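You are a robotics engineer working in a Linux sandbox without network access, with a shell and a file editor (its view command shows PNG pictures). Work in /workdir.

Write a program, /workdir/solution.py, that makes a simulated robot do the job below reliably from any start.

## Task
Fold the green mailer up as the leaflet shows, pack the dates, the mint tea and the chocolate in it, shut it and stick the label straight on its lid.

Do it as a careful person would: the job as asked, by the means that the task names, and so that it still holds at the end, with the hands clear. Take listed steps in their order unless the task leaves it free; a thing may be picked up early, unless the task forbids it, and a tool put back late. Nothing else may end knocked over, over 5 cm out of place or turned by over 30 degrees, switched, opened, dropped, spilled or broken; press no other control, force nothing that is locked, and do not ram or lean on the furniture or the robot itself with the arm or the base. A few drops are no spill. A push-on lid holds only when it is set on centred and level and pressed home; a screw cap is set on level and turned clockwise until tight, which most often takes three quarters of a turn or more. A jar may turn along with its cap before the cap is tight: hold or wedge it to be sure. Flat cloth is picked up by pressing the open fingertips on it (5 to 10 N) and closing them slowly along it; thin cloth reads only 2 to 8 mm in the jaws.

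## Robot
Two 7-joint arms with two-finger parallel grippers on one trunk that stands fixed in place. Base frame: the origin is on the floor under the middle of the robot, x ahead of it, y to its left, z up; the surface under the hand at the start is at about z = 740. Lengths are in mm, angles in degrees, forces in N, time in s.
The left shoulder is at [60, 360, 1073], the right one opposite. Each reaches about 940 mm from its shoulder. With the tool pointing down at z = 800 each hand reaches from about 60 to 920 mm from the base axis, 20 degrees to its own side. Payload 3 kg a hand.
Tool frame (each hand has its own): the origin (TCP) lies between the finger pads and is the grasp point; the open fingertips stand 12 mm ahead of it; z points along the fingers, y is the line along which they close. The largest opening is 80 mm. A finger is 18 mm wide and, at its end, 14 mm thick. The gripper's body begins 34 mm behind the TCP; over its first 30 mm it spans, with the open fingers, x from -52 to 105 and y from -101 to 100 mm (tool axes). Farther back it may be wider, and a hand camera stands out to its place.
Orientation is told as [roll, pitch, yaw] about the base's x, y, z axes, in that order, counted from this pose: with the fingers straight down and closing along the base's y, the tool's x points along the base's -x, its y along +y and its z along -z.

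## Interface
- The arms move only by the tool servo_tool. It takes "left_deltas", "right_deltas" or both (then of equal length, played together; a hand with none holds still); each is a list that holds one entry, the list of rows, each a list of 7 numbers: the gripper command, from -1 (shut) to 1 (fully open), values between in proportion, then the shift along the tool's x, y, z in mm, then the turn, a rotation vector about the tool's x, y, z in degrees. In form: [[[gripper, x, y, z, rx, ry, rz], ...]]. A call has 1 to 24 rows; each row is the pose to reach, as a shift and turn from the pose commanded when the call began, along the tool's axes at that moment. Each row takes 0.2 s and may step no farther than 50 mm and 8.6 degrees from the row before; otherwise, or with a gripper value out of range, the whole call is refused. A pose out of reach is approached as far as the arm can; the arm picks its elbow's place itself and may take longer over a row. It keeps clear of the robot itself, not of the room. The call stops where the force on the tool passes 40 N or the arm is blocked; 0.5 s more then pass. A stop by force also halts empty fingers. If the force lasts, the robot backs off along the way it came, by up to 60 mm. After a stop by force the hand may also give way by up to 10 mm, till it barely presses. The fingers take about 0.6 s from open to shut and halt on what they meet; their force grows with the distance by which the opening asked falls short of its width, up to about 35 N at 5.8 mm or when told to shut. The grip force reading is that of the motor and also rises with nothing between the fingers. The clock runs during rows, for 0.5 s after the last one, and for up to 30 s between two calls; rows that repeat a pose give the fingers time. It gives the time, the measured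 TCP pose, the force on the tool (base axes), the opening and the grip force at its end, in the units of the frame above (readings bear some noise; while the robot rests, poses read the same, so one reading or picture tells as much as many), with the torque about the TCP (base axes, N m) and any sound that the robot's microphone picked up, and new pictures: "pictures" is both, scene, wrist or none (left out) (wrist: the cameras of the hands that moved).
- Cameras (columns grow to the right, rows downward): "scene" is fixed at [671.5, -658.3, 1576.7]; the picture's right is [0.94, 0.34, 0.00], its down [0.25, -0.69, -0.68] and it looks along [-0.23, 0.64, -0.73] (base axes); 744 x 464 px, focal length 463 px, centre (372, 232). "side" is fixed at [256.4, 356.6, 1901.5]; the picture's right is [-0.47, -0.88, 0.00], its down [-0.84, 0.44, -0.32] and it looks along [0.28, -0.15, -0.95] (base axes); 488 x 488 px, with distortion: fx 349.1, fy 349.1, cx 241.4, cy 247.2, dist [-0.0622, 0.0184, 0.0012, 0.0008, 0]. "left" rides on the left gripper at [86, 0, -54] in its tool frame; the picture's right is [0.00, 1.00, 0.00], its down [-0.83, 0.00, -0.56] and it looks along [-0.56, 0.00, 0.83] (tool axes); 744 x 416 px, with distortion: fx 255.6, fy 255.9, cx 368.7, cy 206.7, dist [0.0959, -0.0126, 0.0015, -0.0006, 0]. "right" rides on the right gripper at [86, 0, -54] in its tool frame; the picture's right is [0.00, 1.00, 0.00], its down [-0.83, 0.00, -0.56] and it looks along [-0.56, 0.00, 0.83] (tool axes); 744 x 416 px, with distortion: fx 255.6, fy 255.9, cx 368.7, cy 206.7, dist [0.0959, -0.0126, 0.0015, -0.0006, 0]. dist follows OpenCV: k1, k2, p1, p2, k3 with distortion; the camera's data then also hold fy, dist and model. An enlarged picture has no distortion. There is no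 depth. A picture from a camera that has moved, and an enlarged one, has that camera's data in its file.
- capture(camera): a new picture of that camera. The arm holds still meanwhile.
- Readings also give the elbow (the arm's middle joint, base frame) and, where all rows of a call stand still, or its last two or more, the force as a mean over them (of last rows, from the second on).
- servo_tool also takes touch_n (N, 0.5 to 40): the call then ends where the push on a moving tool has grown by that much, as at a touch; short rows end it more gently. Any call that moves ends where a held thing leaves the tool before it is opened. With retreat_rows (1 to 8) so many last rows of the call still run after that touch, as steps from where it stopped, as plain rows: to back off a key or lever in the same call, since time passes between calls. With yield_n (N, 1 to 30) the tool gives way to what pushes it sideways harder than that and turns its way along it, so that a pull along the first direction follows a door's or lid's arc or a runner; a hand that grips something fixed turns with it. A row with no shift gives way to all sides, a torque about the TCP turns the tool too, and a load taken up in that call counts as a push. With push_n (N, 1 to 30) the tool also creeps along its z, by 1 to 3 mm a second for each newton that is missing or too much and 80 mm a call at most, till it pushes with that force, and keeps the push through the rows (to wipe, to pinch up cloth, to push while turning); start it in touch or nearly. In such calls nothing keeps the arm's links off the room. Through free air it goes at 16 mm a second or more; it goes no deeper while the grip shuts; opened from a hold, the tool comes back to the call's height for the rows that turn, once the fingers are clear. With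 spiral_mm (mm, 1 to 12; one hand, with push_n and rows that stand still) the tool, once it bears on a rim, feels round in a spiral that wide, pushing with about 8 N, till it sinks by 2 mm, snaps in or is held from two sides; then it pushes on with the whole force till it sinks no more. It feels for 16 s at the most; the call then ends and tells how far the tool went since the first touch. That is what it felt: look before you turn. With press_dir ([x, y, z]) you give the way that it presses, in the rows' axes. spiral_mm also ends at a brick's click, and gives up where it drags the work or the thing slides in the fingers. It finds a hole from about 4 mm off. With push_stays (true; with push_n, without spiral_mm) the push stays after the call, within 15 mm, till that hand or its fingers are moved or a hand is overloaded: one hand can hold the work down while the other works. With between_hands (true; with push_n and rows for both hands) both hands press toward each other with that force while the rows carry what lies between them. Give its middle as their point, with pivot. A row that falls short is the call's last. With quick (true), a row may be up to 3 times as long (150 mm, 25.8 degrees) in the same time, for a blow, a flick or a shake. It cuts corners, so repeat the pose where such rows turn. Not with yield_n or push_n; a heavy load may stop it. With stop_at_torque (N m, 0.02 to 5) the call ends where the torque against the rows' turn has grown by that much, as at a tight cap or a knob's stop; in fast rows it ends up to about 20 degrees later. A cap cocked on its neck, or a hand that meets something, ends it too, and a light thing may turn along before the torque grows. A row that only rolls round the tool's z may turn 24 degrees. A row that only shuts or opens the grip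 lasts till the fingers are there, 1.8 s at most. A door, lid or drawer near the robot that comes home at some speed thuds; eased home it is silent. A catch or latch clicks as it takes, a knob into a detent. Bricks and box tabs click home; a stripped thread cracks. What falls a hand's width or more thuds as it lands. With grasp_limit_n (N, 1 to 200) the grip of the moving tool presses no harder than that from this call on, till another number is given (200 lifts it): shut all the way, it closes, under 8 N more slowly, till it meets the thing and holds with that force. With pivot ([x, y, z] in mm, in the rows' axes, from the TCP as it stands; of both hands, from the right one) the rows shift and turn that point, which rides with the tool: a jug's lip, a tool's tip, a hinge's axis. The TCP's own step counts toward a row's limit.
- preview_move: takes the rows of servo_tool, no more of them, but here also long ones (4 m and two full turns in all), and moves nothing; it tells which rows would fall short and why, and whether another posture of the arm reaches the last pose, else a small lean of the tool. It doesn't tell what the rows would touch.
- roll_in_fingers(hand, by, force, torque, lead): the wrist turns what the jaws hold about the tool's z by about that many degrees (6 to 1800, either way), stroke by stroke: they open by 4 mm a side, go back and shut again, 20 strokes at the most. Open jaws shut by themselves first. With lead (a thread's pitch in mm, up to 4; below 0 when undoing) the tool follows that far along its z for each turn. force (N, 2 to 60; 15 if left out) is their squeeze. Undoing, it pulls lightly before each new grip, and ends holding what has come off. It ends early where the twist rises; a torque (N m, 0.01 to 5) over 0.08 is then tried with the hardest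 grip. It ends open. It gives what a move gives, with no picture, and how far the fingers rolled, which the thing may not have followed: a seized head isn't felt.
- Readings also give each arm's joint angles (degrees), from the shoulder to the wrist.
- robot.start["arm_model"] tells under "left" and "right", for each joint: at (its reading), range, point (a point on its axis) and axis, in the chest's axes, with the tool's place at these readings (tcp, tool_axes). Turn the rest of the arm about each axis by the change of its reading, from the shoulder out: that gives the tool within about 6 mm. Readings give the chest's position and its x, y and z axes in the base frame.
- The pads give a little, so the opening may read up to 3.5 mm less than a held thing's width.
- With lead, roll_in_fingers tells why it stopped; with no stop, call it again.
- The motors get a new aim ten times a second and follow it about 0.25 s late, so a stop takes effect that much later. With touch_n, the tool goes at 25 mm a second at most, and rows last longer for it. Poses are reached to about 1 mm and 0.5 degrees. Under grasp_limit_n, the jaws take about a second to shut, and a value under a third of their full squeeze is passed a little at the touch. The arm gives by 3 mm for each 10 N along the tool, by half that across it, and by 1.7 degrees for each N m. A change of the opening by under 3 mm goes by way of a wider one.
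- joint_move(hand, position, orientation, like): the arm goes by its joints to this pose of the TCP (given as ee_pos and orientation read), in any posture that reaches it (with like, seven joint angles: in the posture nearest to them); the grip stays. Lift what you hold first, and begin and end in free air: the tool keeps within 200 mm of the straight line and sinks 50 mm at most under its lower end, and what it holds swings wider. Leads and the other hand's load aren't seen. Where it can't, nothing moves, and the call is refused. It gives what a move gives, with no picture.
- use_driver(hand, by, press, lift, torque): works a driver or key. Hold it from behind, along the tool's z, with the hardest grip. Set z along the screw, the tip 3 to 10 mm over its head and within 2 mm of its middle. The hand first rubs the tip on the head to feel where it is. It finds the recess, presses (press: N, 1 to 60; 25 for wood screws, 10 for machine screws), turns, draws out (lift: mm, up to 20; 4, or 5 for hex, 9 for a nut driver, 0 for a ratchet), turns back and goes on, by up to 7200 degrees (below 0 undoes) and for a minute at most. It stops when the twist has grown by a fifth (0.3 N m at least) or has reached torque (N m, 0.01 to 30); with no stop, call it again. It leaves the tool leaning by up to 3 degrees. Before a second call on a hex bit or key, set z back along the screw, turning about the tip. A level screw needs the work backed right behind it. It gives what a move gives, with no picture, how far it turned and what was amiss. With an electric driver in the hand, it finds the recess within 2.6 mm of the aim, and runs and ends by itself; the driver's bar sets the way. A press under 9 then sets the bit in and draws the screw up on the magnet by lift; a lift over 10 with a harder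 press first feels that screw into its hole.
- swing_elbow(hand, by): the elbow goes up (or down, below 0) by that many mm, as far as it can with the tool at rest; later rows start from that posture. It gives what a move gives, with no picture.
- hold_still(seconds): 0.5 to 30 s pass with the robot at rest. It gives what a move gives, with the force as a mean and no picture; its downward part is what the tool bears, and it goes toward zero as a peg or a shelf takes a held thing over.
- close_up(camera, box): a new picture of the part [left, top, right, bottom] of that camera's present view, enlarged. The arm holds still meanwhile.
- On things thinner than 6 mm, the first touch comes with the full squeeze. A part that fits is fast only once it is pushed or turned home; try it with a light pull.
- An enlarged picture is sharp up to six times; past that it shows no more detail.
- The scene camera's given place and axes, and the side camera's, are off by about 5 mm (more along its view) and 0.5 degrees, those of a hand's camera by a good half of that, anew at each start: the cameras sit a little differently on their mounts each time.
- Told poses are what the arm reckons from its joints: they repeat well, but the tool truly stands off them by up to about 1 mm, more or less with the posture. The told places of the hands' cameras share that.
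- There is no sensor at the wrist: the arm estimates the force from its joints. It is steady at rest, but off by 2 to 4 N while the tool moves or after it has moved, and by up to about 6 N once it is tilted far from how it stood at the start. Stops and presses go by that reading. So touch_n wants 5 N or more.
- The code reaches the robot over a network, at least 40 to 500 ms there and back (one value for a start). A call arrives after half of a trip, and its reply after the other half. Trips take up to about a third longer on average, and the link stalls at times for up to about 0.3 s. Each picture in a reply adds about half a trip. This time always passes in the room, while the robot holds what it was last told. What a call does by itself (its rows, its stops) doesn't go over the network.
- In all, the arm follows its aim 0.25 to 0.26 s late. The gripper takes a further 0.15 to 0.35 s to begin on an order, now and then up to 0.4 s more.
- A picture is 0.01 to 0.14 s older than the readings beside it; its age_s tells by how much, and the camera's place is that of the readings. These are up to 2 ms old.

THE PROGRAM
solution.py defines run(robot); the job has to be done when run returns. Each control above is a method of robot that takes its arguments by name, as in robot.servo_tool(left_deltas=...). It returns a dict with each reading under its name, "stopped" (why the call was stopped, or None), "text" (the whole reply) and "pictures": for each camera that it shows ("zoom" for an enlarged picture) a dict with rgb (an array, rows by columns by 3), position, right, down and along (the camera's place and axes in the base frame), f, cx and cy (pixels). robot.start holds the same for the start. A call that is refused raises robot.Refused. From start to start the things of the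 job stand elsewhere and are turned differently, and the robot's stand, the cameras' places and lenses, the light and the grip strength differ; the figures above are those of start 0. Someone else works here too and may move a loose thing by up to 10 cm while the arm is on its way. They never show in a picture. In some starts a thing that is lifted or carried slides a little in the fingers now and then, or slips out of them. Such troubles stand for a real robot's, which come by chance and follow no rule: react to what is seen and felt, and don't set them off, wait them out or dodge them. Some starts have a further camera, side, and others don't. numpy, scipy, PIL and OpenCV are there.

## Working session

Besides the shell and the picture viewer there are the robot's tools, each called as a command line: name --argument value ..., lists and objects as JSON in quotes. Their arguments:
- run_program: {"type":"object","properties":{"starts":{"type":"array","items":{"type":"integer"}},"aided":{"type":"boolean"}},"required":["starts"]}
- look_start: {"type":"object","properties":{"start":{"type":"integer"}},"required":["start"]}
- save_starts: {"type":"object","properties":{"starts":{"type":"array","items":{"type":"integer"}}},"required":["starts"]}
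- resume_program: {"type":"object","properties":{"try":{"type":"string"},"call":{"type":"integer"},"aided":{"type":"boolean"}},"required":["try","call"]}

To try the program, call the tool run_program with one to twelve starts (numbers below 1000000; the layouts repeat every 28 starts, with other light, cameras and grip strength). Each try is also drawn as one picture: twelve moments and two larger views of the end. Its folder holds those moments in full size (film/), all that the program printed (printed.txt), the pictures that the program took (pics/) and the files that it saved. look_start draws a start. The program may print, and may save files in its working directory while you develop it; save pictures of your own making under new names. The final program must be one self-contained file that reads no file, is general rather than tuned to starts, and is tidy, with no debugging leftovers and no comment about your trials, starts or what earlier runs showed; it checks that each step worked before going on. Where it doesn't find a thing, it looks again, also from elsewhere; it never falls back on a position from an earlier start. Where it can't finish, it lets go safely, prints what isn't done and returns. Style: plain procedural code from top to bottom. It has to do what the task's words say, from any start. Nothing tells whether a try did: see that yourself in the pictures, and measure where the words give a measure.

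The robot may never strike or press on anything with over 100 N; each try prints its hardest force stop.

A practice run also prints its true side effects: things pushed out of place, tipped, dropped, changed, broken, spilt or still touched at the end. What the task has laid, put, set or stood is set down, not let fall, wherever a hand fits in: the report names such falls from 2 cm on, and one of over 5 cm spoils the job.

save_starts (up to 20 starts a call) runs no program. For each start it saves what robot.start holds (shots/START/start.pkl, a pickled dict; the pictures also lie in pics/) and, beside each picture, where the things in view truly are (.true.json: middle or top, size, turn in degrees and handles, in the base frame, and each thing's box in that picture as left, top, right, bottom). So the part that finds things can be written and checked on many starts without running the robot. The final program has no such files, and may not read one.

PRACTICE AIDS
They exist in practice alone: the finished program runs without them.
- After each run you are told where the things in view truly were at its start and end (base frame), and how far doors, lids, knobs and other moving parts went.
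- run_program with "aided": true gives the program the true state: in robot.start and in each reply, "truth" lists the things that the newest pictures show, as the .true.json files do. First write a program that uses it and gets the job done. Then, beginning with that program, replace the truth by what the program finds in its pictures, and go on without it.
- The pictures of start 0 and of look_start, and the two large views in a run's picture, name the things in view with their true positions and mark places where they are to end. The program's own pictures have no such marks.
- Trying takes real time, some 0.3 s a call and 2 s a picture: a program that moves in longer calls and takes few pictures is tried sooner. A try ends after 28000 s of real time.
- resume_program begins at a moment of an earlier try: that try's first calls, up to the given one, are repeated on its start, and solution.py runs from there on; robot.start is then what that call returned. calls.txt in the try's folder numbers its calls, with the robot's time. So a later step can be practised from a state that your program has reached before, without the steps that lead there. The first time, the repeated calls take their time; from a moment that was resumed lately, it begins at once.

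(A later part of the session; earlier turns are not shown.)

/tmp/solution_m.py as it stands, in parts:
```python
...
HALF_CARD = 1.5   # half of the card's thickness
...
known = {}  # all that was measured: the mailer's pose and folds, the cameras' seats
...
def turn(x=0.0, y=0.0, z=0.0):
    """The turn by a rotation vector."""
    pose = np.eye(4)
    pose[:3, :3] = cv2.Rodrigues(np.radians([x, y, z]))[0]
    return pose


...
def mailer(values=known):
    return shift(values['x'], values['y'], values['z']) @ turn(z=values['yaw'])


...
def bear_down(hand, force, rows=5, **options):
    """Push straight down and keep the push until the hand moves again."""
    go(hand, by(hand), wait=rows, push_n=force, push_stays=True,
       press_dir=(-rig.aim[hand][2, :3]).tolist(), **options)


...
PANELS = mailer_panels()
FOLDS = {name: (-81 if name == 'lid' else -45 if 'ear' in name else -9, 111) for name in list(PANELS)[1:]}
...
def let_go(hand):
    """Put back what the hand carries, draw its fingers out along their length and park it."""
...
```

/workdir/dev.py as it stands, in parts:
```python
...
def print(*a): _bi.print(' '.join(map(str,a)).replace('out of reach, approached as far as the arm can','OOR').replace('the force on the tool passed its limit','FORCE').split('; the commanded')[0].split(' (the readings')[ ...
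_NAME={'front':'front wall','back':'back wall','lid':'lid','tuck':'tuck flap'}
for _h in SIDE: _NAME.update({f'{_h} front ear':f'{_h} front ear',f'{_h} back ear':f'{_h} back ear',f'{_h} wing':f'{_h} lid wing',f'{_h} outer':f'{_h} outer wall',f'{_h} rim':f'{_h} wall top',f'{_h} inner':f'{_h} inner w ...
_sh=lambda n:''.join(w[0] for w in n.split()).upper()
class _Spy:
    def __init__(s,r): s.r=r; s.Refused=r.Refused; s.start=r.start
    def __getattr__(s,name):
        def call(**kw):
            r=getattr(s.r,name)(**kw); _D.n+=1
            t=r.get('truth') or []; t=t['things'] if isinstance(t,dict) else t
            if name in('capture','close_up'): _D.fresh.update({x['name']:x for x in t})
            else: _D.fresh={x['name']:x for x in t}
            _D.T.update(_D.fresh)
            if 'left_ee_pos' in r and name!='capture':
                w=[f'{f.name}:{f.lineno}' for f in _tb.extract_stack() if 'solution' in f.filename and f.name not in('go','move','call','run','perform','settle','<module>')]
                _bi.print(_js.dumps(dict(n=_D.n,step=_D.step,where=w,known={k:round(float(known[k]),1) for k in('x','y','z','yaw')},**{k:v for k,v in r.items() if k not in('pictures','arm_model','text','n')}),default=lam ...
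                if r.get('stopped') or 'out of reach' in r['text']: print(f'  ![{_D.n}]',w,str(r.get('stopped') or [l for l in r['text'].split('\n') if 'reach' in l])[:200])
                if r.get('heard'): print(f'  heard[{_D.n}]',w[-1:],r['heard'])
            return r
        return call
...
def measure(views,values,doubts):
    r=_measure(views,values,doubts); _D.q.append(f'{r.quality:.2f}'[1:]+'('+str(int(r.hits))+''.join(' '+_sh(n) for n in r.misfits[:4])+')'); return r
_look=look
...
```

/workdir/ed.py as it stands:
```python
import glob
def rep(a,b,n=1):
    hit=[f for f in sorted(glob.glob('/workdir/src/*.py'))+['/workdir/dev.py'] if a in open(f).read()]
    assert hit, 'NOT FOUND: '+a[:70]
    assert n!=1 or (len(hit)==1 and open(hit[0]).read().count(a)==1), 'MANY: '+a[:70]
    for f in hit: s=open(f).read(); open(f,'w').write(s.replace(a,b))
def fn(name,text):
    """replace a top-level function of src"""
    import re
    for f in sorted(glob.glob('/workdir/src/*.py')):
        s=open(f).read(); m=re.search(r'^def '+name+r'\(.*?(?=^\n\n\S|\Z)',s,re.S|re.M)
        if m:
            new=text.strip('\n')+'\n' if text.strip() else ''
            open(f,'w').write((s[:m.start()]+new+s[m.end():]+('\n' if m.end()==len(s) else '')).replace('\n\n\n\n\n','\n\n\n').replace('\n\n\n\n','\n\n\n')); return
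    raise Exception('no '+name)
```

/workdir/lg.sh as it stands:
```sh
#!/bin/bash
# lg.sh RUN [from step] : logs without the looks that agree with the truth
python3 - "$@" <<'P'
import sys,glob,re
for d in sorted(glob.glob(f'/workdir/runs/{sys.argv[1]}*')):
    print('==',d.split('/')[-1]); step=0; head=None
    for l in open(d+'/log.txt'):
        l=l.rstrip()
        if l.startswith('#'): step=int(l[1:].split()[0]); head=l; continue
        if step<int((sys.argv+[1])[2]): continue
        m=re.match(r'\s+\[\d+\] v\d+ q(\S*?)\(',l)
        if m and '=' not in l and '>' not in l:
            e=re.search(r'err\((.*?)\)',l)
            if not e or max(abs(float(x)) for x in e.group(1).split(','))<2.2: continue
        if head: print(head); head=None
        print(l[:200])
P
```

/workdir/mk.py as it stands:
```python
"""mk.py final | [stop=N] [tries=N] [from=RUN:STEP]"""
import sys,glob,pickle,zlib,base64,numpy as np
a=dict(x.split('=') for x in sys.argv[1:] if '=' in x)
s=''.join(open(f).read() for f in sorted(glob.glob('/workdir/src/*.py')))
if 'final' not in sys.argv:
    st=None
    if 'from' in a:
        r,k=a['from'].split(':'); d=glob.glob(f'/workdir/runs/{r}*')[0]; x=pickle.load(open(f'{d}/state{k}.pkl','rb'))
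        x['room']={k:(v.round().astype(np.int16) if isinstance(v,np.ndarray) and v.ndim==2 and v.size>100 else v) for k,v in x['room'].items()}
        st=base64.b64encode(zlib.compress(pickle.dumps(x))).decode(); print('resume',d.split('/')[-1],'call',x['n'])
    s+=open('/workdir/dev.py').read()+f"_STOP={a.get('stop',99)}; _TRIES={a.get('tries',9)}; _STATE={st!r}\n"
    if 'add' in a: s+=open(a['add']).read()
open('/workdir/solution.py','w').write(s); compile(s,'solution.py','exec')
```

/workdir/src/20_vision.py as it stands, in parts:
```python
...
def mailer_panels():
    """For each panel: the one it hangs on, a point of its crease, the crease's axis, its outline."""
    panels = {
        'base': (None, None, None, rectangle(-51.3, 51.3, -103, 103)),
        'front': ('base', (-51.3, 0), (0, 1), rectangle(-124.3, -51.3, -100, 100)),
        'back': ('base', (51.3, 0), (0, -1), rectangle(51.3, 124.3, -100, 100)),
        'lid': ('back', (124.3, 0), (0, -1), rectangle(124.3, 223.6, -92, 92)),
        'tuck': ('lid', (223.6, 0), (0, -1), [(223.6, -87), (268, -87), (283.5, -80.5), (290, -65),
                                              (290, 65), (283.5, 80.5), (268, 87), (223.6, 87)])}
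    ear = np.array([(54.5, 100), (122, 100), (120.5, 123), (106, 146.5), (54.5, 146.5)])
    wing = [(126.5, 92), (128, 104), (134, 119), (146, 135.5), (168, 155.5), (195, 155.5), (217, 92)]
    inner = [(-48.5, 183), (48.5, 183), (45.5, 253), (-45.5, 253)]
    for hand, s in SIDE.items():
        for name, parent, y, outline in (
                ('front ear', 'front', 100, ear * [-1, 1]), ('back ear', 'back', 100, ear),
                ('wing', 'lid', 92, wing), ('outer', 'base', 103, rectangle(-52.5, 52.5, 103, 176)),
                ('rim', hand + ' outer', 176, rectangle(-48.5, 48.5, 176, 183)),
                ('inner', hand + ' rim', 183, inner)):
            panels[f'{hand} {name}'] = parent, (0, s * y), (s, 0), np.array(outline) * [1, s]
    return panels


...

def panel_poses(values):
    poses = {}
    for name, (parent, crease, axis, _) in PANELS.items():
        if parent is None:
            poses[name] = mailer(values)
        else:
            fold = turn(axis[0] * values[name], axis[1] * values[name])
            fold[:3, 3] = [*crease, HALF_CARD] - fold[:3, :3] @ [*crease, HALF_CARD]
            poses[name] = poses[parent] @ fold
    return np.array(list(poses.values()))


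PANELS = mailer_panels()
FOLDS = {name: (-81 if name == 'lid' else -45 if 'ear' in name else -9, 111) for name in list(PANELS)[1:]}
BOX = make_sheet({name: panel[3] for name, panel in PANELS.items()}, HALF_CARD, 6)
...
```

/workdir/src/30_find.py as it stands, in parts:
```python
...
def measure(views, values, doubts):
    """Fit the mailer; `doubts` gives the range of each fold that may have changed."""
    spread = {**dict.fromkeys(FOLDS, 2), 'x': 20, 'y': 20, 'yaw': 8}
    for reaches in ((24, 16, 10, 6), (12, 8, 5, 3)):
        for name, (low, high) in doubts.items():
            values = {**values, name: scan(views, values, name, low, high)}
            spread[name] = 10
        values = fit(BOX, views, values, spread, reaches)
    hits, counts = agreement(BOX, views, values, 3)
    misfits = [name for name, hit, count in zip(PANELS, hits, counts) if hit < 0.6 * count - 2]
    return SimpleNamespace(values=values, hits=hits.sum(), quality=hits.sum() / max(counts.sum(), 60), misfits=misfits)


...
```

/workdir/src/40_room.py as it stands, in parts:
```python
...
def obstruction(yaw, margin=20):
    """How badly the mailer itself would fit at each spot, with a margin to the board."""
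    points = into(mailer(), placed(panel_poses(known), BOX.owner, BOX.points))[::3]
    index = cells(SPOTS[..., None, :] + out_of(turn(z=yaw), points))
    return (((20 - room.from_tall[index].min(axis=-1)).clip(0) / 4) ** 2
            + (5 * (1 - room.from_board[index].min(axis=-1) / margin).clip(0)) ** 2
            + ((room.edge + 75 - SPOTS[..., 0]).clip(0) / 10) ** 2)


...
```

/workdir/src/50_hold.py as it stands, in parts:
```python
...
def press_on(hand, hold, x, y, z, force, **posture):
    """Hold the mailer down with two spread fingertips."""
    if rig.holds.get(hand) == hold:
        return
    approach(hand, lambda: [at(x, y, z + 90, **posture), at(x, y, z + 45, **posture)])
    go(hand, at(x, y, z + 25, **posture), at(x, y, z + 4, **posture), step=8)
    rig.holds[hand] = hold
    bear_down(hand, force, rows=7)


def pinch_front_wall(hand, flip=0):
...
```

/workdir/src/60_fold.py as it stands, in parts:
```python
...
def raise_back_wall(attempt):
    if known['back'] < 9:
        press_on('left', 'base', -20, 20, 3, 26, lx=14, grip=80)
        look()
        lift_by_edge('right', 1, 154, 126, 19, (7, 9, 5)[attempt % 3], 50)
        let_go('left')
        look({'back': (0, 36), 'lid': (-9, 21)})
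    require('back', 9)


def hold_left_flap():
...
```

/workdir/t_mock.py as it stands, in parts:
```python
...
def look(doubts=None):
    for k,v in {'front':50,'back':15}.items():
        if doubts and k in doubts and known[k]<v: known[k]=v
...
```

```bash
cd /workdir && python3 - <<'E'
from ed import *
rep("'base': (None, None, None, rect","'base': (None, (51.3, 0), (0, 1), rect")
fn('panel_poses','''
def panel_poses(values):
    """The base counts as a fold too: a barely raised lid outweighs it and tips it up."""
    poses = {}
    for name, (parent, crease, axis, _) in PANELS.items():
        fold = turn(axis[0] * values[name], axis[1] * values[name])
        fold[:3, 3] = [*crease, HALF_CARD] - fold[:3, :3] @ [*crease, HALF_CARD]
        poses[name] = (poses[parent] if parent else mailer(values)) @ fold
    return np.array(list(poses.values()))
''')
rep("FOLDS = {name: (-81 if name == 'lid' else -45 if 'ear' in name else -9, 111) for name in list(PANELS)[1:]}",
    "FOLDS = {name: (-45 if 'ear' in name else -9, 111) for name in PANELS} | {'base': (0, 30), 'lid': (-81, 96)}")
rep("dict.fromkeys(FOLDS, 2), 'x'","dict.fromkeys(FOLDS, 2), 'base': 0.01, 'x'")
rep("""        let_go('left')
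        look({'back': (0, 36), 'lid': (-9, 21)})
""","""        look({'back': (0, 36), 'lid': (-9, 21)})
        let_go('left')
        look({'base': (0, 30)})
""")
rep("    bear_down(hand, force, rows=7)\n","    bear_down(hand, force, rows=7)\n    known['base'] = 0.0\n")
rep("f'{r.quality:.2f}'[1:]","f'{min(r.quality,.99):.2f}'[1:]")
rep("_NAME={'front'","_NAME={'base':'-','front'")
E
python3 mk.py tries=2
```

```text
(no output)
```

run_program --starts '[5,2,24]' --aided true

```text
start 5: the program ran to its end; ended at 288 s after 122 calls; force stops 0; side effects: none; picture: runs/063_start5/film.png
truly, at the start (base frame, mm): green mailer middle [445.0, 16.0, 741.0], turned -88.0 degrees; dates middle [592.0, 603.0, 757.0], turned -13.0 degrees; green mailer inside top [449.0, 16.0, 743.0], turned -88.0 degrees; mint tea middle [573.0, 520.0, 757.0], turned -13.0 degrees; chocolate middle [553.0, 438.0, 757.0], turned -13.0 degrees; label middle [482.0, -319.0, 815.0], turned -104.0 degrees; green mailer back wall middle [533.0, 19.0, 741.0], turned to -0.0 degrees (shut 90.0, open 0.0); green mailer lid middle [619.0, 22.0, 741.0], turned to -0.0 degrees (shut 90.0, open 0.0); green mailer right back ear middle [535.0, -104.0, 741.0], turned to 0.0 degrees (shut 90.0, open 0.0); green mailer right lid wing middle [622.0, -97.0, 741.0], turned to 0.0 degrees (shut 90.0, open 0.0); green mailer left back ear middle [527.0, 142.0, 741.0], turned to 0.0 degrees (shut 90.0, open 0.0); green mailer right outer wall middle [449.0, -124.0, 741.0], turned to -0.0 degrees (shut 90.0, open 0.0); green mailer left lid wing middle [614.0, 141.0, 741.0], turned to 0.0 degrees (shut 90.0, open 0.0); green mailer front wall middle [357.0, 13.0, 741.0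], turned to -0.0 degrees (shut 90.0, open 0.0); green mailer left outer wall middle [440.0, 156.0, 741.0], turned to -0.0 degrees (shut 90.0, open 0.0); green mailer tuck flap middle [702.0, 25.0, 741.0], turned to -0.0 degrees (shut 90.0, open 0.0)
truly, at the end (base frame, mm): green mailer middle [418.0, 32.0, 741.0], turned -95.0 degrees; dates middle [592.0, 603.0, 757.0], turned -13.0 degrees; green mailer inside top [422.0, 32.0, 743.0], turned -95.0 degrees; mint tea middle [573.0, 520.0, 757.0], turned -13.0 degrees; chocolate middle [553.0, 438.0, 757.0], turned -13.0 degrees; label middle [482.0, -319.0, 815.0], turned -104.0 degrees; green mailer front wall middle [364.0, 37.0, 778.0], turned to 85.6 degrees (shut 90.0, open 0.0); green mailer left lid wing middle [471.0, 147.0, 863.0], turned to 0.0 degrees (shut 90.0, open 0.0); green mailer lid middle [461.0, 29.0, 864.0], turned to 1.5 degrees (shut 90.0, open 0.0); green mailer left front ear middle [371.0, 159.0, 776.0], turned to -6.9 degrees (shut 90.0, open 0.0); green mailer right front ear middle [352.0, -85.0, 776.0], turned to -6.9 degrees (shut 90.0, open 0.0); green mailer back wall middle [467.0, 28.0, 778.0], turned to 93.4 degrees (shut 90.0, open 0.0); green mailer tuck flap middle [453.0, 30.0, 947.0], turned to 1.1 degrees (shut 90.0, open 0.0); green mailer left inner wall middle [436.0, 250.0, 742.0], turned to 0.4 degrees (shut 90.0, open 0.0); green mailer left back ear middle [488.0, 147.0, 777.0], turned to -27.9 degrees (shut 90.0, open 0.0); green mailer left wall top middle [433.0, 212.0, 742.0], turned to -0.4 degrees (shut 90.0, open 0.0)
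truly, parts that move: green mailer back wall turns from 90 (shut) to 0 (open) degrees: -0 at the start, -0 to 155.9 on the way, 93.4 at the end; green mailer lid turns from 90 (shut) to 0 (open) degrees: -0 at the start, -0.5 to 13.6 on the way, 1.5 at the end; green mailer right back ear turns from 90 (shut) to 0 (open) degrees: 0 at the start, -56.8 to 0 on the way, -28 at the end; green mailer right lid wing turns from 90 (shut) to 0 (open) degrees: 0 at the start, -0.1 to 19.5 on the way, 6.8 at the end; green mailer left back ear turns from 90 (shut) to 0 (open) degrees: 0 at the start, -56.8 to 0 on the way, -27.9 at the end; green mailer right outer wall turns from 90 (shut) to 0 (open) degrees: -0 at the start, -0 to -0 on the way, 0 at the end; green mailer left lid wing turns from 90 (shut) to 0 (open) degrees: 0 at the start, 0 to 0 on the way, 0 at the end; green mailer front wall turns from 90 (shut) to 0 (open) degrees: -0 at the start, -0 to 145 on the way, 85.6 at the end

start 2: the program ran to its end; ended at 258 s after 107 calls; force stops 2, the hardest at 52 N; side effects: none; picture: runs/063_start2/film.png
truly, at the start (base frame, mm): green mailer middle [564.0, 95.0, 741.0], turned -60.0 degrees; dates middle [707.0, 394.0, 757.0], turned -106.0 degrees; green mailer inside top [568.0, 97.0, 743.0], turned -60.0 degrees; mint tea middle [626.0, 418.0, 757.0], turned -106.0 degrees; chocolate middle [544.0, 443.0, 757.0], turned -106.0 degrees; label middle [609.0, -311.0, 815.0], turned -73.0 degrees; green mailer right front ear middle [551.0, -55.0, 741.0], turned to -0.0 degrees (shut 90.0, open 0.0); green mailer right outer wall middle [634.0, -26.0, 741.0], turned to -0.0 degrees (shut 90.0, open 0.0); green mailer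 front wall middle [488.0, 51.0, 741.0], turned to -0.0 degrees (shut 90.0, open 0.0); green mailer right wall top middle [654.0, -61.0, 741.0], turned to 0.0 degrees (shut 90.0, open 0.0); green mailer right inner wall middle [674.0, -95.0, 741.0], turned to 0.0 degrees (shut 90.0, open 0.0); green mailer right back ear middle [701.0, 32.0, 741.0], turned to 0.0 degrees (shut 90.0, open 0.0); green mailer left inner wall middle [455.0, 284.0, 741.0], turned to 0.0 degrees (shut 90.0, open 0.0); green mailer back wall middle [641.0, 139.0, 741.0], turned to -0.0 degrees (shut 90.0, open 0.0); green mailer left wall top middle [475.0, 251.0, 741.0], turned to 0.0 degrees (shut 90.0, open 0.0); green mailer left front ear middle [428.0, 158.0, 741.0], turned to -0.0 degrees (shut 90.0, open 0.0)
truly, at the end (base frame, mm): green mailer middle [442.0, 116.0, 741.0], turned -124.0 degrees; dates middle [707.0, 394.0, 757.0], turned -106.0 degrees; green mailer inside top [445.0, 114.0, 743.0], turned -124.0 degrees; mint tea middle [626.0, 418.0, 757.0], turned -106.0 degrees; chocolate middle [544.0, 443.0, 757.0], turned -106.0 degrees; label middle [609.0, -311.0, 815.0], turned -73.0 degrees; green mailer right lid wing middle [491.0, -61.0, 825.0], turned to 5.8 degrees (shut 90.0, open 0.0); green mailer left front ear middle [446.0, 262.0, 763.0], turned to 0.0 degrees (shut 90.0, open 0.0); green mailer right back ear middle [437.0, -29.0, 765.0], turned to 0.1 degrees (shut 90.0, open 0.0); green mailer right inner wall middle [319.0, -65.0, 742.0], turned to -0.0 degrees (shut 90.0, open 0.0); green mailer right wall top middle [340.0, -32.0, 742.0], turned to -0.0 degrees (shut 90.0, open 0.0); green mailer right outer wall middle [363.0, 0.0, 742.0], turned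 to 0.1 degrees (shut 90.0, open 0.0); green mailer left wall top middle [543.0, 265.0, 742.0], turned to -0.3 degrees (shut 90.0, open 0.0); green mailer left inner wall middle [565.0, 297.0, 741.0], turned to 0.3 degrees (shut 90.0, open 0.0); green mailer left outer wall middle [521.0, 232.0, 742.0], turned to 0.0 degrees (shut 90.0, open 0.0); green mailer right front ear middle [307.0, 59.0, 763.0], turned to 0.0 degrees (shut 90.0, open 0.0)
truly, parts that move: green mailer right front ear turns from 90 (shut) to 0 (open) degrees: -0 at the start, -0 to -0 on the way, 0 at the end; green mailer right outer wall turns from 90 (shut) to 0 (open) degrees: -0 at the start, -0 to 0.1 on the way, 0.1 at the end; green mailer front wall turns from 90 (shut) to 0 (open) degrees: -0 at the start, -0 to 74.1 on the way, 38.2 at the end; green mailer right wall top turns from 90 (shut) to 0 (open) degrees: 0 at the start, 0 to 0 on the way, -0 at the end; green mailer right inner wall turns from 90 (shut) to 0 (open) degrees: 0 at the start, 0 to 0 on the way, -0 at the end; green mailer right back ear turns from 90 (shut) to 0 (open) degrees: 0 at the start, 0 to 0.1 on the way, 0.1 at the end; green mailer left inner wall turns from 90 (shut) to 0 (open) degrees: 0 at the start, -0.1 to 0.7 on the way, 0.3 at the end; green mailer back wall turns from 90 (shut) to 0 (open) degrees: -0 at the start, -1 to 41.9 on the way, 41.9 at the end

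start 24: the program ran to its end; ended at 89 s after 47 calls; force stops 2, the hardest at 40 N; side effects: none; picture: runs/063_start24/film.png
truly, at the start (base frame, mm): green mailer middle [406.0, -34.0, 741.0], turned -116.0 degrees; dates middle [592.0, 343.0, 757.0], turned -110.0 degrees; green mailer inside top [410.0, -35.0, 743.0], turned -116.0 degrees; mint tea middle [512.0, 373.0, 757.0], turned -110.0 degrees; chocolate middle [432.0, 402.0, 757.0], turned -110.0 degrees; label middle [453.0, -409.0, 815.0], turned -117.0 degrees; beige work board middle [512.0, 373.0, 744.0], turned -110.0 degrees; green mailer lid middle [563.0, -111.0, 741.0], turned to -0.0 degrees (shut 90.0, open 0.0); green mailer back wall middle [486.0, -73.0, 741.0], turned to -0.0 degrees (shut 90.0, open 0.0); green mailer right lid wing middle [510.0, -217.0, 741.0], turned to 0.0 degrees (shut 90.0, open 0.0); green mailer tuck flap middle [637.0, -147.0, 741.0], turned to -0.0 degrees (shut 90.0, open 0.0); green mailer right back ear middle [430.0, -182.0, 741.0], turned to 0.0 degrees (shut 90.0, open 0.0); green mailer left inner wall middle [503.0, 163.0, 741.0], turned to 0.0 degrees (shut 90.0, open 0.0); green mailer left lid wing middle [615.0, -4.0, 741.0], turned to 0.0 degrees (shut 90.0, open 0.0); green mailer left wall top middle [486.0, 128.0, 741.0], turned to 0.0 degrees (shut 90.0, open 0.0); green mailer left back ear middle [538.0, 38.0, 741.0], turned to 0.0 degrees (shut 90.0, open 0.0)
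truly, at the end (base frame, mm): green mailer middle [422.0, -42.0, 741.0], turned -119.0 degrees; dates middle [592.0, 343.0, 757.0], turned -110.0 degrees; green mailer inside top [426.0, -44.0, 743.0], turned -119.0 degrees; mint tea middle [512.0, 373.0, 757.0], turned -110.0 degrees; chocolate middle [432.0, 402.0, 757.0], turned -110.0 degrees; label middle [453.0, -409.0, 815.0], turned -117.0 degrees; green mailer right wall top middle [336.0, -200.0, 742.0], turned to -0.0 degrees (shut 90.0, open 0.0); green mailer right inner wall middle [317.0, -234.0, 742.0], turned to -0.0 degrees (shut 90.0, open 0.0); green mailer left inner wall middle [527.0, 149.0, 742.0], turned to -0.0 degrees (shut 90.0, open 0.0); green mailer left wall top middle [509.0, 115.0, 742.0], turned to -0.0 degrees (shut 90.0, open 0.0); green mailer right outer wall middle [355.0, -165.0, 742.0], turned to 0.0 degrees (shut 90.0, open 0.0); green mailer left outer wall middle [489.0, 80.0, 742.0], turned to 0.0 degrees (shut 90.0, open 0.0); green mailer right back ear middle [439.0, -192.0, 742.0], turned to 0.0 degrees (shut 90.0, open 0.0); green mailer left front ear middle [405.0, 107.0, 742.0], turned to 0.0 degrees (shut 90.0, open 0.0); green mailer right front ear middle [287.0, -108.0, 742.0], turned to 0.0 degrees (shut 90.0, open 0.0); green mailer left back ear middle [557.0, 24.0, 742.0], turned to 0.0 degrees (shut 90.0, open 0.0)
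truly, parts that move: green mailer lid turns from 90 (shut) to 0 (open) degrees: -0 at the start, -0 to -0 on the way, 0 at the end; green mailer back wall turns from 90 (shut) to 0 (open) degrees: -0 at the start, -0 to 0.1 on the way, -0 at the end; green mailer right lid wing turns from 90 (shut) to 0 (open) degrees: 0 at the start, 0 to 0.1 on the way, 0 at the end; green mailer tuck flap turns from 90 (shut) to 0 (open) degrees: -0 at the start, -0 to -0 on the way, -0 at the end; green mailer right back ear turns from 90 (shut) to 0 (open) degrees: 0 at the start, 0 to 0.1 on the way, 0 at the end; green mailer left inner wall turns from 90 (shut) to 0 (open) degrees: 0 at the start, 0 to 0 on the way, -0 at the end; green mailer left lid wing turns from 90 (shut) to 0 (open) degrees: 0 at the start, 0 to 0 on the way, 0 at the end; green mailer left wall top turns from 90 (shut) to 0 (open) degrees: 0 at the start, 0 to 0 on the way, -0 at the end
```

```bash
cd /workdir; ./lg.sh 063 3
```

```text
== 063_start2
#3 [58] t=138 raising the back wall
  [73] v27 q.97(149) (468,105,-25) err(-1.6,-0.9,-0.7) B=16/12 L=-6
  [77] v29 q.98(465) (469,106,-25) err(-1.7,0.0,-0.6) tilt12 B=12
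#4 [77] t=180 folding the back wall
  ![88] ['fold_back_wall:904'] stopped in row 18 (right hand): FORCE at 52 N
Setback in folding the back wall: stopped in row 18 (right hand): FORCE at 52 N
  [96] v35 q.54(206 T LBE LW RBE)>.54(206 T LBE LW RBE)>.99(360) (442,116,-34) err(0.0,-0.2,-0.4)
  ![101] ['fold_back_wall:899', 'hold_left_flap:887', 'press_on:754', 'bear_down:205'] stopped in row 2 (left hand): FORCE at 40 N
Setback in folding the back wall: stopped in row 2 (left hand): FORCE at 40 N
Not done: folding the back wall; folding the front
END t= 258.1
== 063_start24
== 063_start5
#3 [44] t=100 raising the back wall
  [59] v23 q.99(117) (416,32,-5) err(-0.9,-0.2,0.4) B=14/12 L=-4
  [63] v25 q.99(392) (416,32,-5) err(-2.6,1.1,0.4) tilt12 B=12
#4 [63] t=142 folding the back wall
  [66] v27 q.99(327) (416,32,-5) err(-2.7,1.2,0.4) tilt12
  [83] v31 q.97(201) (415,33,-5) err(-1.1,0.6,-0.1) B=92 LBE=-40/-28 RBE=-25/-28
#5 [83] t=205 folding the front wall
  ![90] ['fold_front_wall:931', 'park:717'] ['right hand OOR: row 2 (row 2: the arm would meet the other arm; short by 15.0 mm and 0.0 degrees)']
Setback in folding the front wall: a pose is out of reach
  ![93] ['clear_away:1344', 'let_go:732'] ['right hand OOR: row 2 (row 2: the arm would meet the other arm; short by 15.0 mm and 0.0 degrees)']
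  ![96] ['clear_away:1344', 'let_go:732'] ['right hand OOR: row 2 (row 2: the arm would meet the other arm; short by 15.0 mm and 0.0 degrees)']
  ![99] ['clear_away:1344', 'let_go:732'] ['right hand OOR: row 2 (row 2: the arm would meet the other arm; short by 15.0 mm and 0.0 degrees)']
  [104] v33 q.64(204 F LFE RFE)>.64(204 F LFE RFE)>.93(322) (417,33,-5) err(-0.5,0.7,0.5) LBE=-40/-28
  [107] v35 q.95(231) (418,33,-4) err(-0.4,1.0,0.5) LBE=-40/-28
  ![110] ['fold_front_wall:925'] ['right hand OOR: row 1 (row 1: the arm would meet the other arm; short by 18.0 mm and 0.0 degrees)']
  ![111] ['fold_front_wall:925'] ['right hand OOR: row 1 (row 1: the arm would meet the other arm; short by 9.0 mm and 0.0 degrees)']
Setback in folding the front wall: a pose is out of reach
  ![113] ['clear_away:1344', 'let_go:732'] ['right hand OOR: row 2 (row 2: the arm would meet the other arm; short by 17.0 mm and 0.0 degrees)']
  ![116] ['clear_away:1344', 'let_go:732'] ['right hand OOR: row 2 (row 2: the arm would meet the other arm; short by 17.0 mm and 0.0 degrees)']
  ![119] ['clear_away:1344', 'let_go:732'] ['right hand OOR: row 2 (row 2: the arm would meet the other arm; short by 15.0 mm and 0.0 degrees)']
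Not done: folding the front wall; changing hands;
END t= 287.8
```

```bash
cd /workdir && cat src/10_base.py src/50_hold.py
```

```text
"""Fold the green mailer, pack the three goods, shut it and stick the label on its lid.

Lengths are in mm, angles in degrees, forces in N. The mailer's frame has its origin on the table
under the middle of the base panel, x toward the lid, y to the left and z up.
"""
from contextlib import suppress
from types import SimpleNamespace

import cv2
import numpy as np
from scipy import ndimage
from scipy.spatial.transform import Rotation

SIDE = {'left': 1, 'right': -1}
OTHER = {'left': 'right', 'right': 'left'}
SHOULDER = {'left': (60, 360), 'right': (60, -360)}
TABLE_Z = 740.0
DOWN = np.diag([-1.0, 1.0, -1.0, 1.0])  # the tool with its fingers straight down
TIP = (0, 0, 12)                        # the fingertips in the tool's frame

HALF_CARD = 1.5   # half of the card's thickness
WALL_X = 51.3     # creases of the front and the back wall
WALL_Y = 103.0    # creases of the outer side walls
HEIGHT = 73.0     # of the walls
LID_DEPTH = 99.3
TUCK_DEPTH = 66.4

rig = SimpleNamespace(robot=None, reply=None, aim={}, grip={}, holds={}, put_back={})
room = SimpleNamespace(places={})  # where the things lie, and how far each spot is from them
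known = {}  # all that was measured: the mailer's pose and folds, the cameras' seats


class Setback(Exception):
    """A step did not work."""


# ---------------------------------------------------------------- geometry

def unit(angle):
    return np.array([np.cos(np.radians(angle)), np.sin(np.radians(angle))])


def wrap(angle, middle=0.0, period=360.0):
    return (angle - middle + period / 2) % period - period / 2 + middle


def ramp(value, start, end):
    return np.clip((value - start) / (end - start), 0, 1)


def shift(x, y, z):
    pose = np.eye(4)
    pose[:3, 3] = x, y, z
    return pose


def turn(x=0.0, y=0.0, z=0.0):
    """The turn by a rotation vector."""
    pose = np.eye(4)
    pose[:3, :3] = cv2.Rodrigues(np.radians([x, y, z]))[0]
    return pose


def turn_of(pose):
    return Rotation.from_matrix(pose[:3, :3]).as_rotvec(degrees=True)


def yaw_of(pose):
    return np.degrees(np.arctan2(pose[1, 0], pose[0, 0]))


def apart(a, b):
    """How far two poses differ: by their places, or by how far their turn moves the hand's body."""
    return max(np.linalg.norm(a[:3, 3] - b[:3, 3]), 1.7 * np.linalg.norm(turn_of(a.T @ b)))


def out_of(pose, points):
    return np.asarray(points) @ pose[:3, :3].T + pose[:3, 3]


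def into(pose, points):
    return (np.asarray(points) - pose[:3, 3]) @ pose[:3, :3]


def unit_rows(vectors):
    return vectors / np.maximum(np.linalg.norm(vectors, axis=-1, keepdims=True), 1e-9)


def mailer(values=known):
    return shift(values['x'], values['y'], values['z']) @ turn(z=values['yaw'])


# ---------------------------------------------------------------- motion

def at(x, y, z, yaw=0, lx=0, ly=0, grip=None, point=TIP, frame=None):
    """A waypoint with a point of the tool at (x, y, z); the hand leans by lx, ly toward +x, +y."""
    frame = mailer() if frame is None else frame
    posture = turn(y=lx) @ turn(x=-ly) @ turn(z=yaw) @ DOWN
    return frame @ shift(x, y, z) @ posture @ shift(*-np.array(point, float)), grip


def by(hand, x=0, y=0, z=0, grip=None):
    """A waypoint shifted from the hand's present aim along the mailer's axes."""
    return shift(*mailer()[:3, :3] @ [x, y, z]) @ rig.aim[hand], grip


def measured(hand):
    pose = shift(*rig.reply[hand + '_ee_pos'])
    pose[:3, :3] = Rotation.from_euler('xyz', rig.reply[hand + '_orientation'], degrees=True).as_matrix()
    return pose @ DOWN


def tip(hand):
    return into(mailer(), out_of(measured(hand), TIP))


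def opening(hand):
    return rig.reply[hand + '_grip_width']


def coordinates(hand, pose):
    """Place, lean and yaw of a pose, with the yaw on the side to which the wrist can turn."""
    up = -pose[:3, 2]
    lean = unit_rows(np.cross([0, 0, 1], up)) * np.degrees(np.arccos(np.clip(up[2], -1, 1)))
    yaw = wrap(yaw_of(turn(*-lean) @ pose @ DOWN), SIDE[hand] * (0.9 * np.linalg.norm(lean) - 50))
    return np.r_[pose[:3, 3], lean[:2], yaw]


def pose_from(c):
    return shift(*c[:3]) @ turn(c[3], c[4]) @ turn(z=c[5]) @ DOWN


def rows_through(ways, step, swing):
    """Each hand's rows through its waypoints, in time with the other; fast legs ease out."""
    rows = {hand: [(rig.aim[hand], rig.grip[hand])] for hand in ways}
    for leg in range(max(map(len, ways.values()))):
        legs, length, angle = {}, 0, 0
        for hand, way in ways.items():
            pose, grip = way[min(leg, len(way) - 1)]
            a, b = coordinates(hand, rows[hand][-1][0]), coordinates(hand, pose)
            legs[hand] = a, b, rows[hand][-1][1] if grip is None else grip
            probes = [pose_from(c) for c in np.linspace(a, b, 5)]
            angle = max(angle, *[4 * np.linalg.norm(turn_of(p.T @ q)) for p, q in zip(probes, probes[1:])])
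            length = max(length, np.linalg.norm(b[:3] - a[:3]))
        count = max(1, int(np.ceil(max(length / step, angle / swing) - 1e-3)))
        shares = [i / count for i in range(1, count)]
        if length / count > 14:
            shares += [1 - 0.4 / count, 1 - 0.12 / count]
        for hand, (a, b, grip) in legs.items():
            rows[hand] += [(pose_from(a + share * (b - a)), grip) for share in shares + [1]]
    return {hand: rows[hand][1:] for hand in ways}


def delta(hand, pose, grip):
    change = np.linalg.inv(rig.aim[hand]) @ pose
    return np.r_[np.clip(grip / 40 - 1, -1, 1), change[:3, 3], turn_of(change)].tolist()


def move(ways, step=40, swing=8, wait=0, retreat=True, **options):
    """Move hands through their waypoints by at most `step` and `swing` a row, then rest `wait` rows."""
    rows = {hand: way + way[-1:] * wait for hand, way in rows_through(ways, step, swing).items()}
    done, total = 0, max(map(len, rows.values()))
    while done < total:
        deltas = {hand + '_deltas': [[delta(hand, *row) for row in rows[hand][done:done + 24]]] for hand in ways}
        reply = rig.reply = rig.robot.servo_tool(**deltas, **options)
        trouble = reply['stopped']
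        for hand in ways:
            rig.aim[hand], rig.grip[hand] = rows[hand][done:done + 24][-1]
            short = apart(rig.aim[hand], measured(hand)) if f'{hand} hand out of reach' in reply['text'] else 0
            if trouble or 'push_n' in options or short > 3:
                rig.aim[hand] = measured(hand)
            if short > 10:
                trouble = 'a pose is out of reach'
        if trouble and 'held thing left' in trouble and trouble.startswith('stopped in row '):
            done += max(1, int(trouble.split()[3]) - 1)
        elif trouble:
            rig.aim = {hand: measured(hand) for hand in SIDE}
            if retreat:
                move({hand: [row_before(hand, rows[hand][:done + 24])] for hand in ways}, step=10, retreat=False)
            raise Setback(trouble)
        else:
            done += 24


def row_before(hand, rows):
    """A waypoint a little way back along the rows on which a hand got stuck."""
    distances = [apart(pose, measured(hand)) for pose, _ in rows]
    passed = [index for index in range(np.argmin(distances)) if distances[index] > 25]
    return rows[max(passed, default=0)][0], None


def go(hand, *way, **options):
    move({hand: way}, **options)


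def settle(hand, *way, **options):
    """Move to a place in free air and there take the aim from the readings, as a press offsets it."""
    go(hand, *way, wait=2, **options)
    if apart(rig.aim[hand], measured(hand)) > 1:
        rig.aim[hand] = measured(hand)


def bear_down(hand, force, rows=5, **options):
    """Push straight down and keep the push until the hand moves again."""
    go(hand, by(hand), wait=rows, push_n=force, push_stays=True,
       press_dir=(-rig.aim[hand][2, :3]).tolist(), **options)


def unwind(hand):
    """Bring an arm whose wrist has wound up back to its plain posture, if there is a way."""
    with suppress(rig.robot.Refused):
        rig.reply = rig.robot.joint_move(hand=hand, position=[480, SIDE[hand] * 360, TABLE_Z + 300],
                                         orientation=[0, 0, 0], like=[0, -18, 0, 140, 0, 56, 0])
        rig.aim[hand] = measured(hand)


def dwell(seconds):
    rig.reply = rig.robot.hold_still(seconds=seconds)


# ---------------------------------------------------------------- holding the mailer

def side_of(hand):
    """The side of the mailer that lies toward this hand."""
    return SIDE[hand] if abs(wrap(known['yaw'])) < 90 else -SIDE[hand]


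def park(hand, *way, y=200):
    """Bring a hand to its own side of the mailer, from where its camera sees all of it."""
    s = SIDE[hand]
    frame = shift(max(known['x'], 440), known['y'], known['z']) @ turn(z=np.clip(wrap(known['yaw'], 0, 180), -20, 20))
    settle(hand, *way, at(-20, s * y, 170, 0, 0, s * 15, 80, frame=frame))


def let_go(hand):
    """Put back what the hand carries, draw its fingers out along their length and park it."""
    if hand in rig.put_back and opening(hand) > 10:
        go(hand, by(hand, z=max(0, 170 - tip(hand)[2])), *rig.put_back[hand], step=12)
    rig.put_back.pop(hand, None)
    hold = rig.holds.pop(hand, None)
    if hold in (None, 'front wall'):
        go(hand, by(hand, grip=min(80, opening(hand) + (60 if hold else 12))), wait=2, grasp_limit_n=5)
    way = []
    if tip(hand)[2] < 160 or abs(tip(hand)[1]) < 150:
        clear = shift(0, 0, 25) @ rig.aim[hand] @ shift(0, 0, -10)
        way = [(clear, None), (clear @ shift(0, 0, -75), None)]
    go(hand, by(hand), *way, step=20, grasp_limit_n=200)
    park(hand)


def approach(hand, way):
    """Go along a way that is given relative to the mailer, and again if that has been moved meanwhile."""
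    for _ in range(3):
        before = mailer()
        settle(hand, *way())
        look()
        if apart(before, mailer()) < 8:
            return
    raise Setback('the mailer does not stay put')


def press_on(hand, hold, x, y, z, force, **posture):
    """Hold the mailer down with two spread fingertips."""
    if rig.holds.get(hand) == hold:
        return
    approach(hand, lambda: [at(x, y, z + 90, **posture), at(x, y, z + 45, **posture)])
    go(hand, at(x, y, z + 25, **posture), at(x, y, z + 4, **posture), step=8)
    rig.holds[hand] = hold
    bear_down(hand, force, rows=7)
    known['base'] = 0.0


def pinch_front_wall(hand, flip=0):
    """Take the front wall between the fingers: firmly if it is upright, lightly if it slants."""
    s, upright = side_of(hand), known['front'] > 75
    x, z = (61 if upright else 56) * unit(known['front'])

    def fork(above):
        return at(-WALL_X - x, s * 60, z - 8.5 + above, flip - s * 90, lx=max(0, known['front'] - 90), grip=56)

    approach(hand, lambda: [fork(90), fork(45)])
    go(hand, fork(30), fork(0), step=12)
    rig.holds[hand] = 'front wall'
    go(hand, by(hand, x=x * upright, grip=0), wait=8, step=2, grasp_limit_n=200 if upright else 12)
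    if not 1 < opening(hand) < (8 if upright else 35):
        raise Setback('the front wall is not between the fingers')


def slide(hand, path):
    """Lead the mailer over the table by its front wall, as far along the path as the wrist can turn."""
    def length(flip):
        wrist = wrap(known['yaw'] + flip - side_of(hand) * 90, -SIDE[hand] * 80) - wrap(known['yaw'])
        return np.argmin([abs(wrist + yaw + SIDE[hand] * 80) < 120 for _, _, yaw in path] + [False])

    flip = max((0, 180), key=length)
    path = path[:length(flip)]
    settle(OTHER[hand], at(450, -SIDE[hand] * 400, 260, 0, 0, -SIDE[hand] * 20, frame=shift(0, 0, known['z'])))
    pinch_front_wall(hand, flip)
    grasp = np.linalg.inv(mailer()) @ rig.aim[hand]
    go(hand, *[(shift(x, y, known['z'] + 4) @ turn(z=yaw) @ grasp, None) for x, y, yaw in path], step=13, swing=5.5)
    go(hand, by(hand, z=-4), step=2, wait=1)
    known.update(zip(('x', 'y', 'yaw'), path[-1]))


def lay_out(attempt):
    """Slide the flat mailer to where its walls can be folded, with its lid away from the robot."""
    for slack in (2.5, 5, 8, 12):
        path = plan_slide('walls', slack * (1 + attempt))
        if not path:
            return
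        slide('right', path)
        let_go('right')
        park('left')
        look({'front': (30, 80)})
    raise Setback('the mailer did not stay where it was slid')


def hold_front_wall(hand, stage):
    """Bring the mailer to the place for a stage and hold it down by its front wall."""
    if rig.holds.get(hand) == 'front wall':
        return
    path = plan_slide(stage)
    if path:
        slide(hand, path)
    else:
        pinch_front_wall(hand)
    bear_down(hand, 18)
    park(OTHER[hand])
    look()


def hold_side_wall():
    """The right hand holds the box down by the top of its right wall, clear of the lid's way."""
    press_on('right', 'side wall', 0, -105, HEIGHT + 3, 22, yaw=-90, ly=-70, grip=58, point=(-8.8, 0, 9.5))
```

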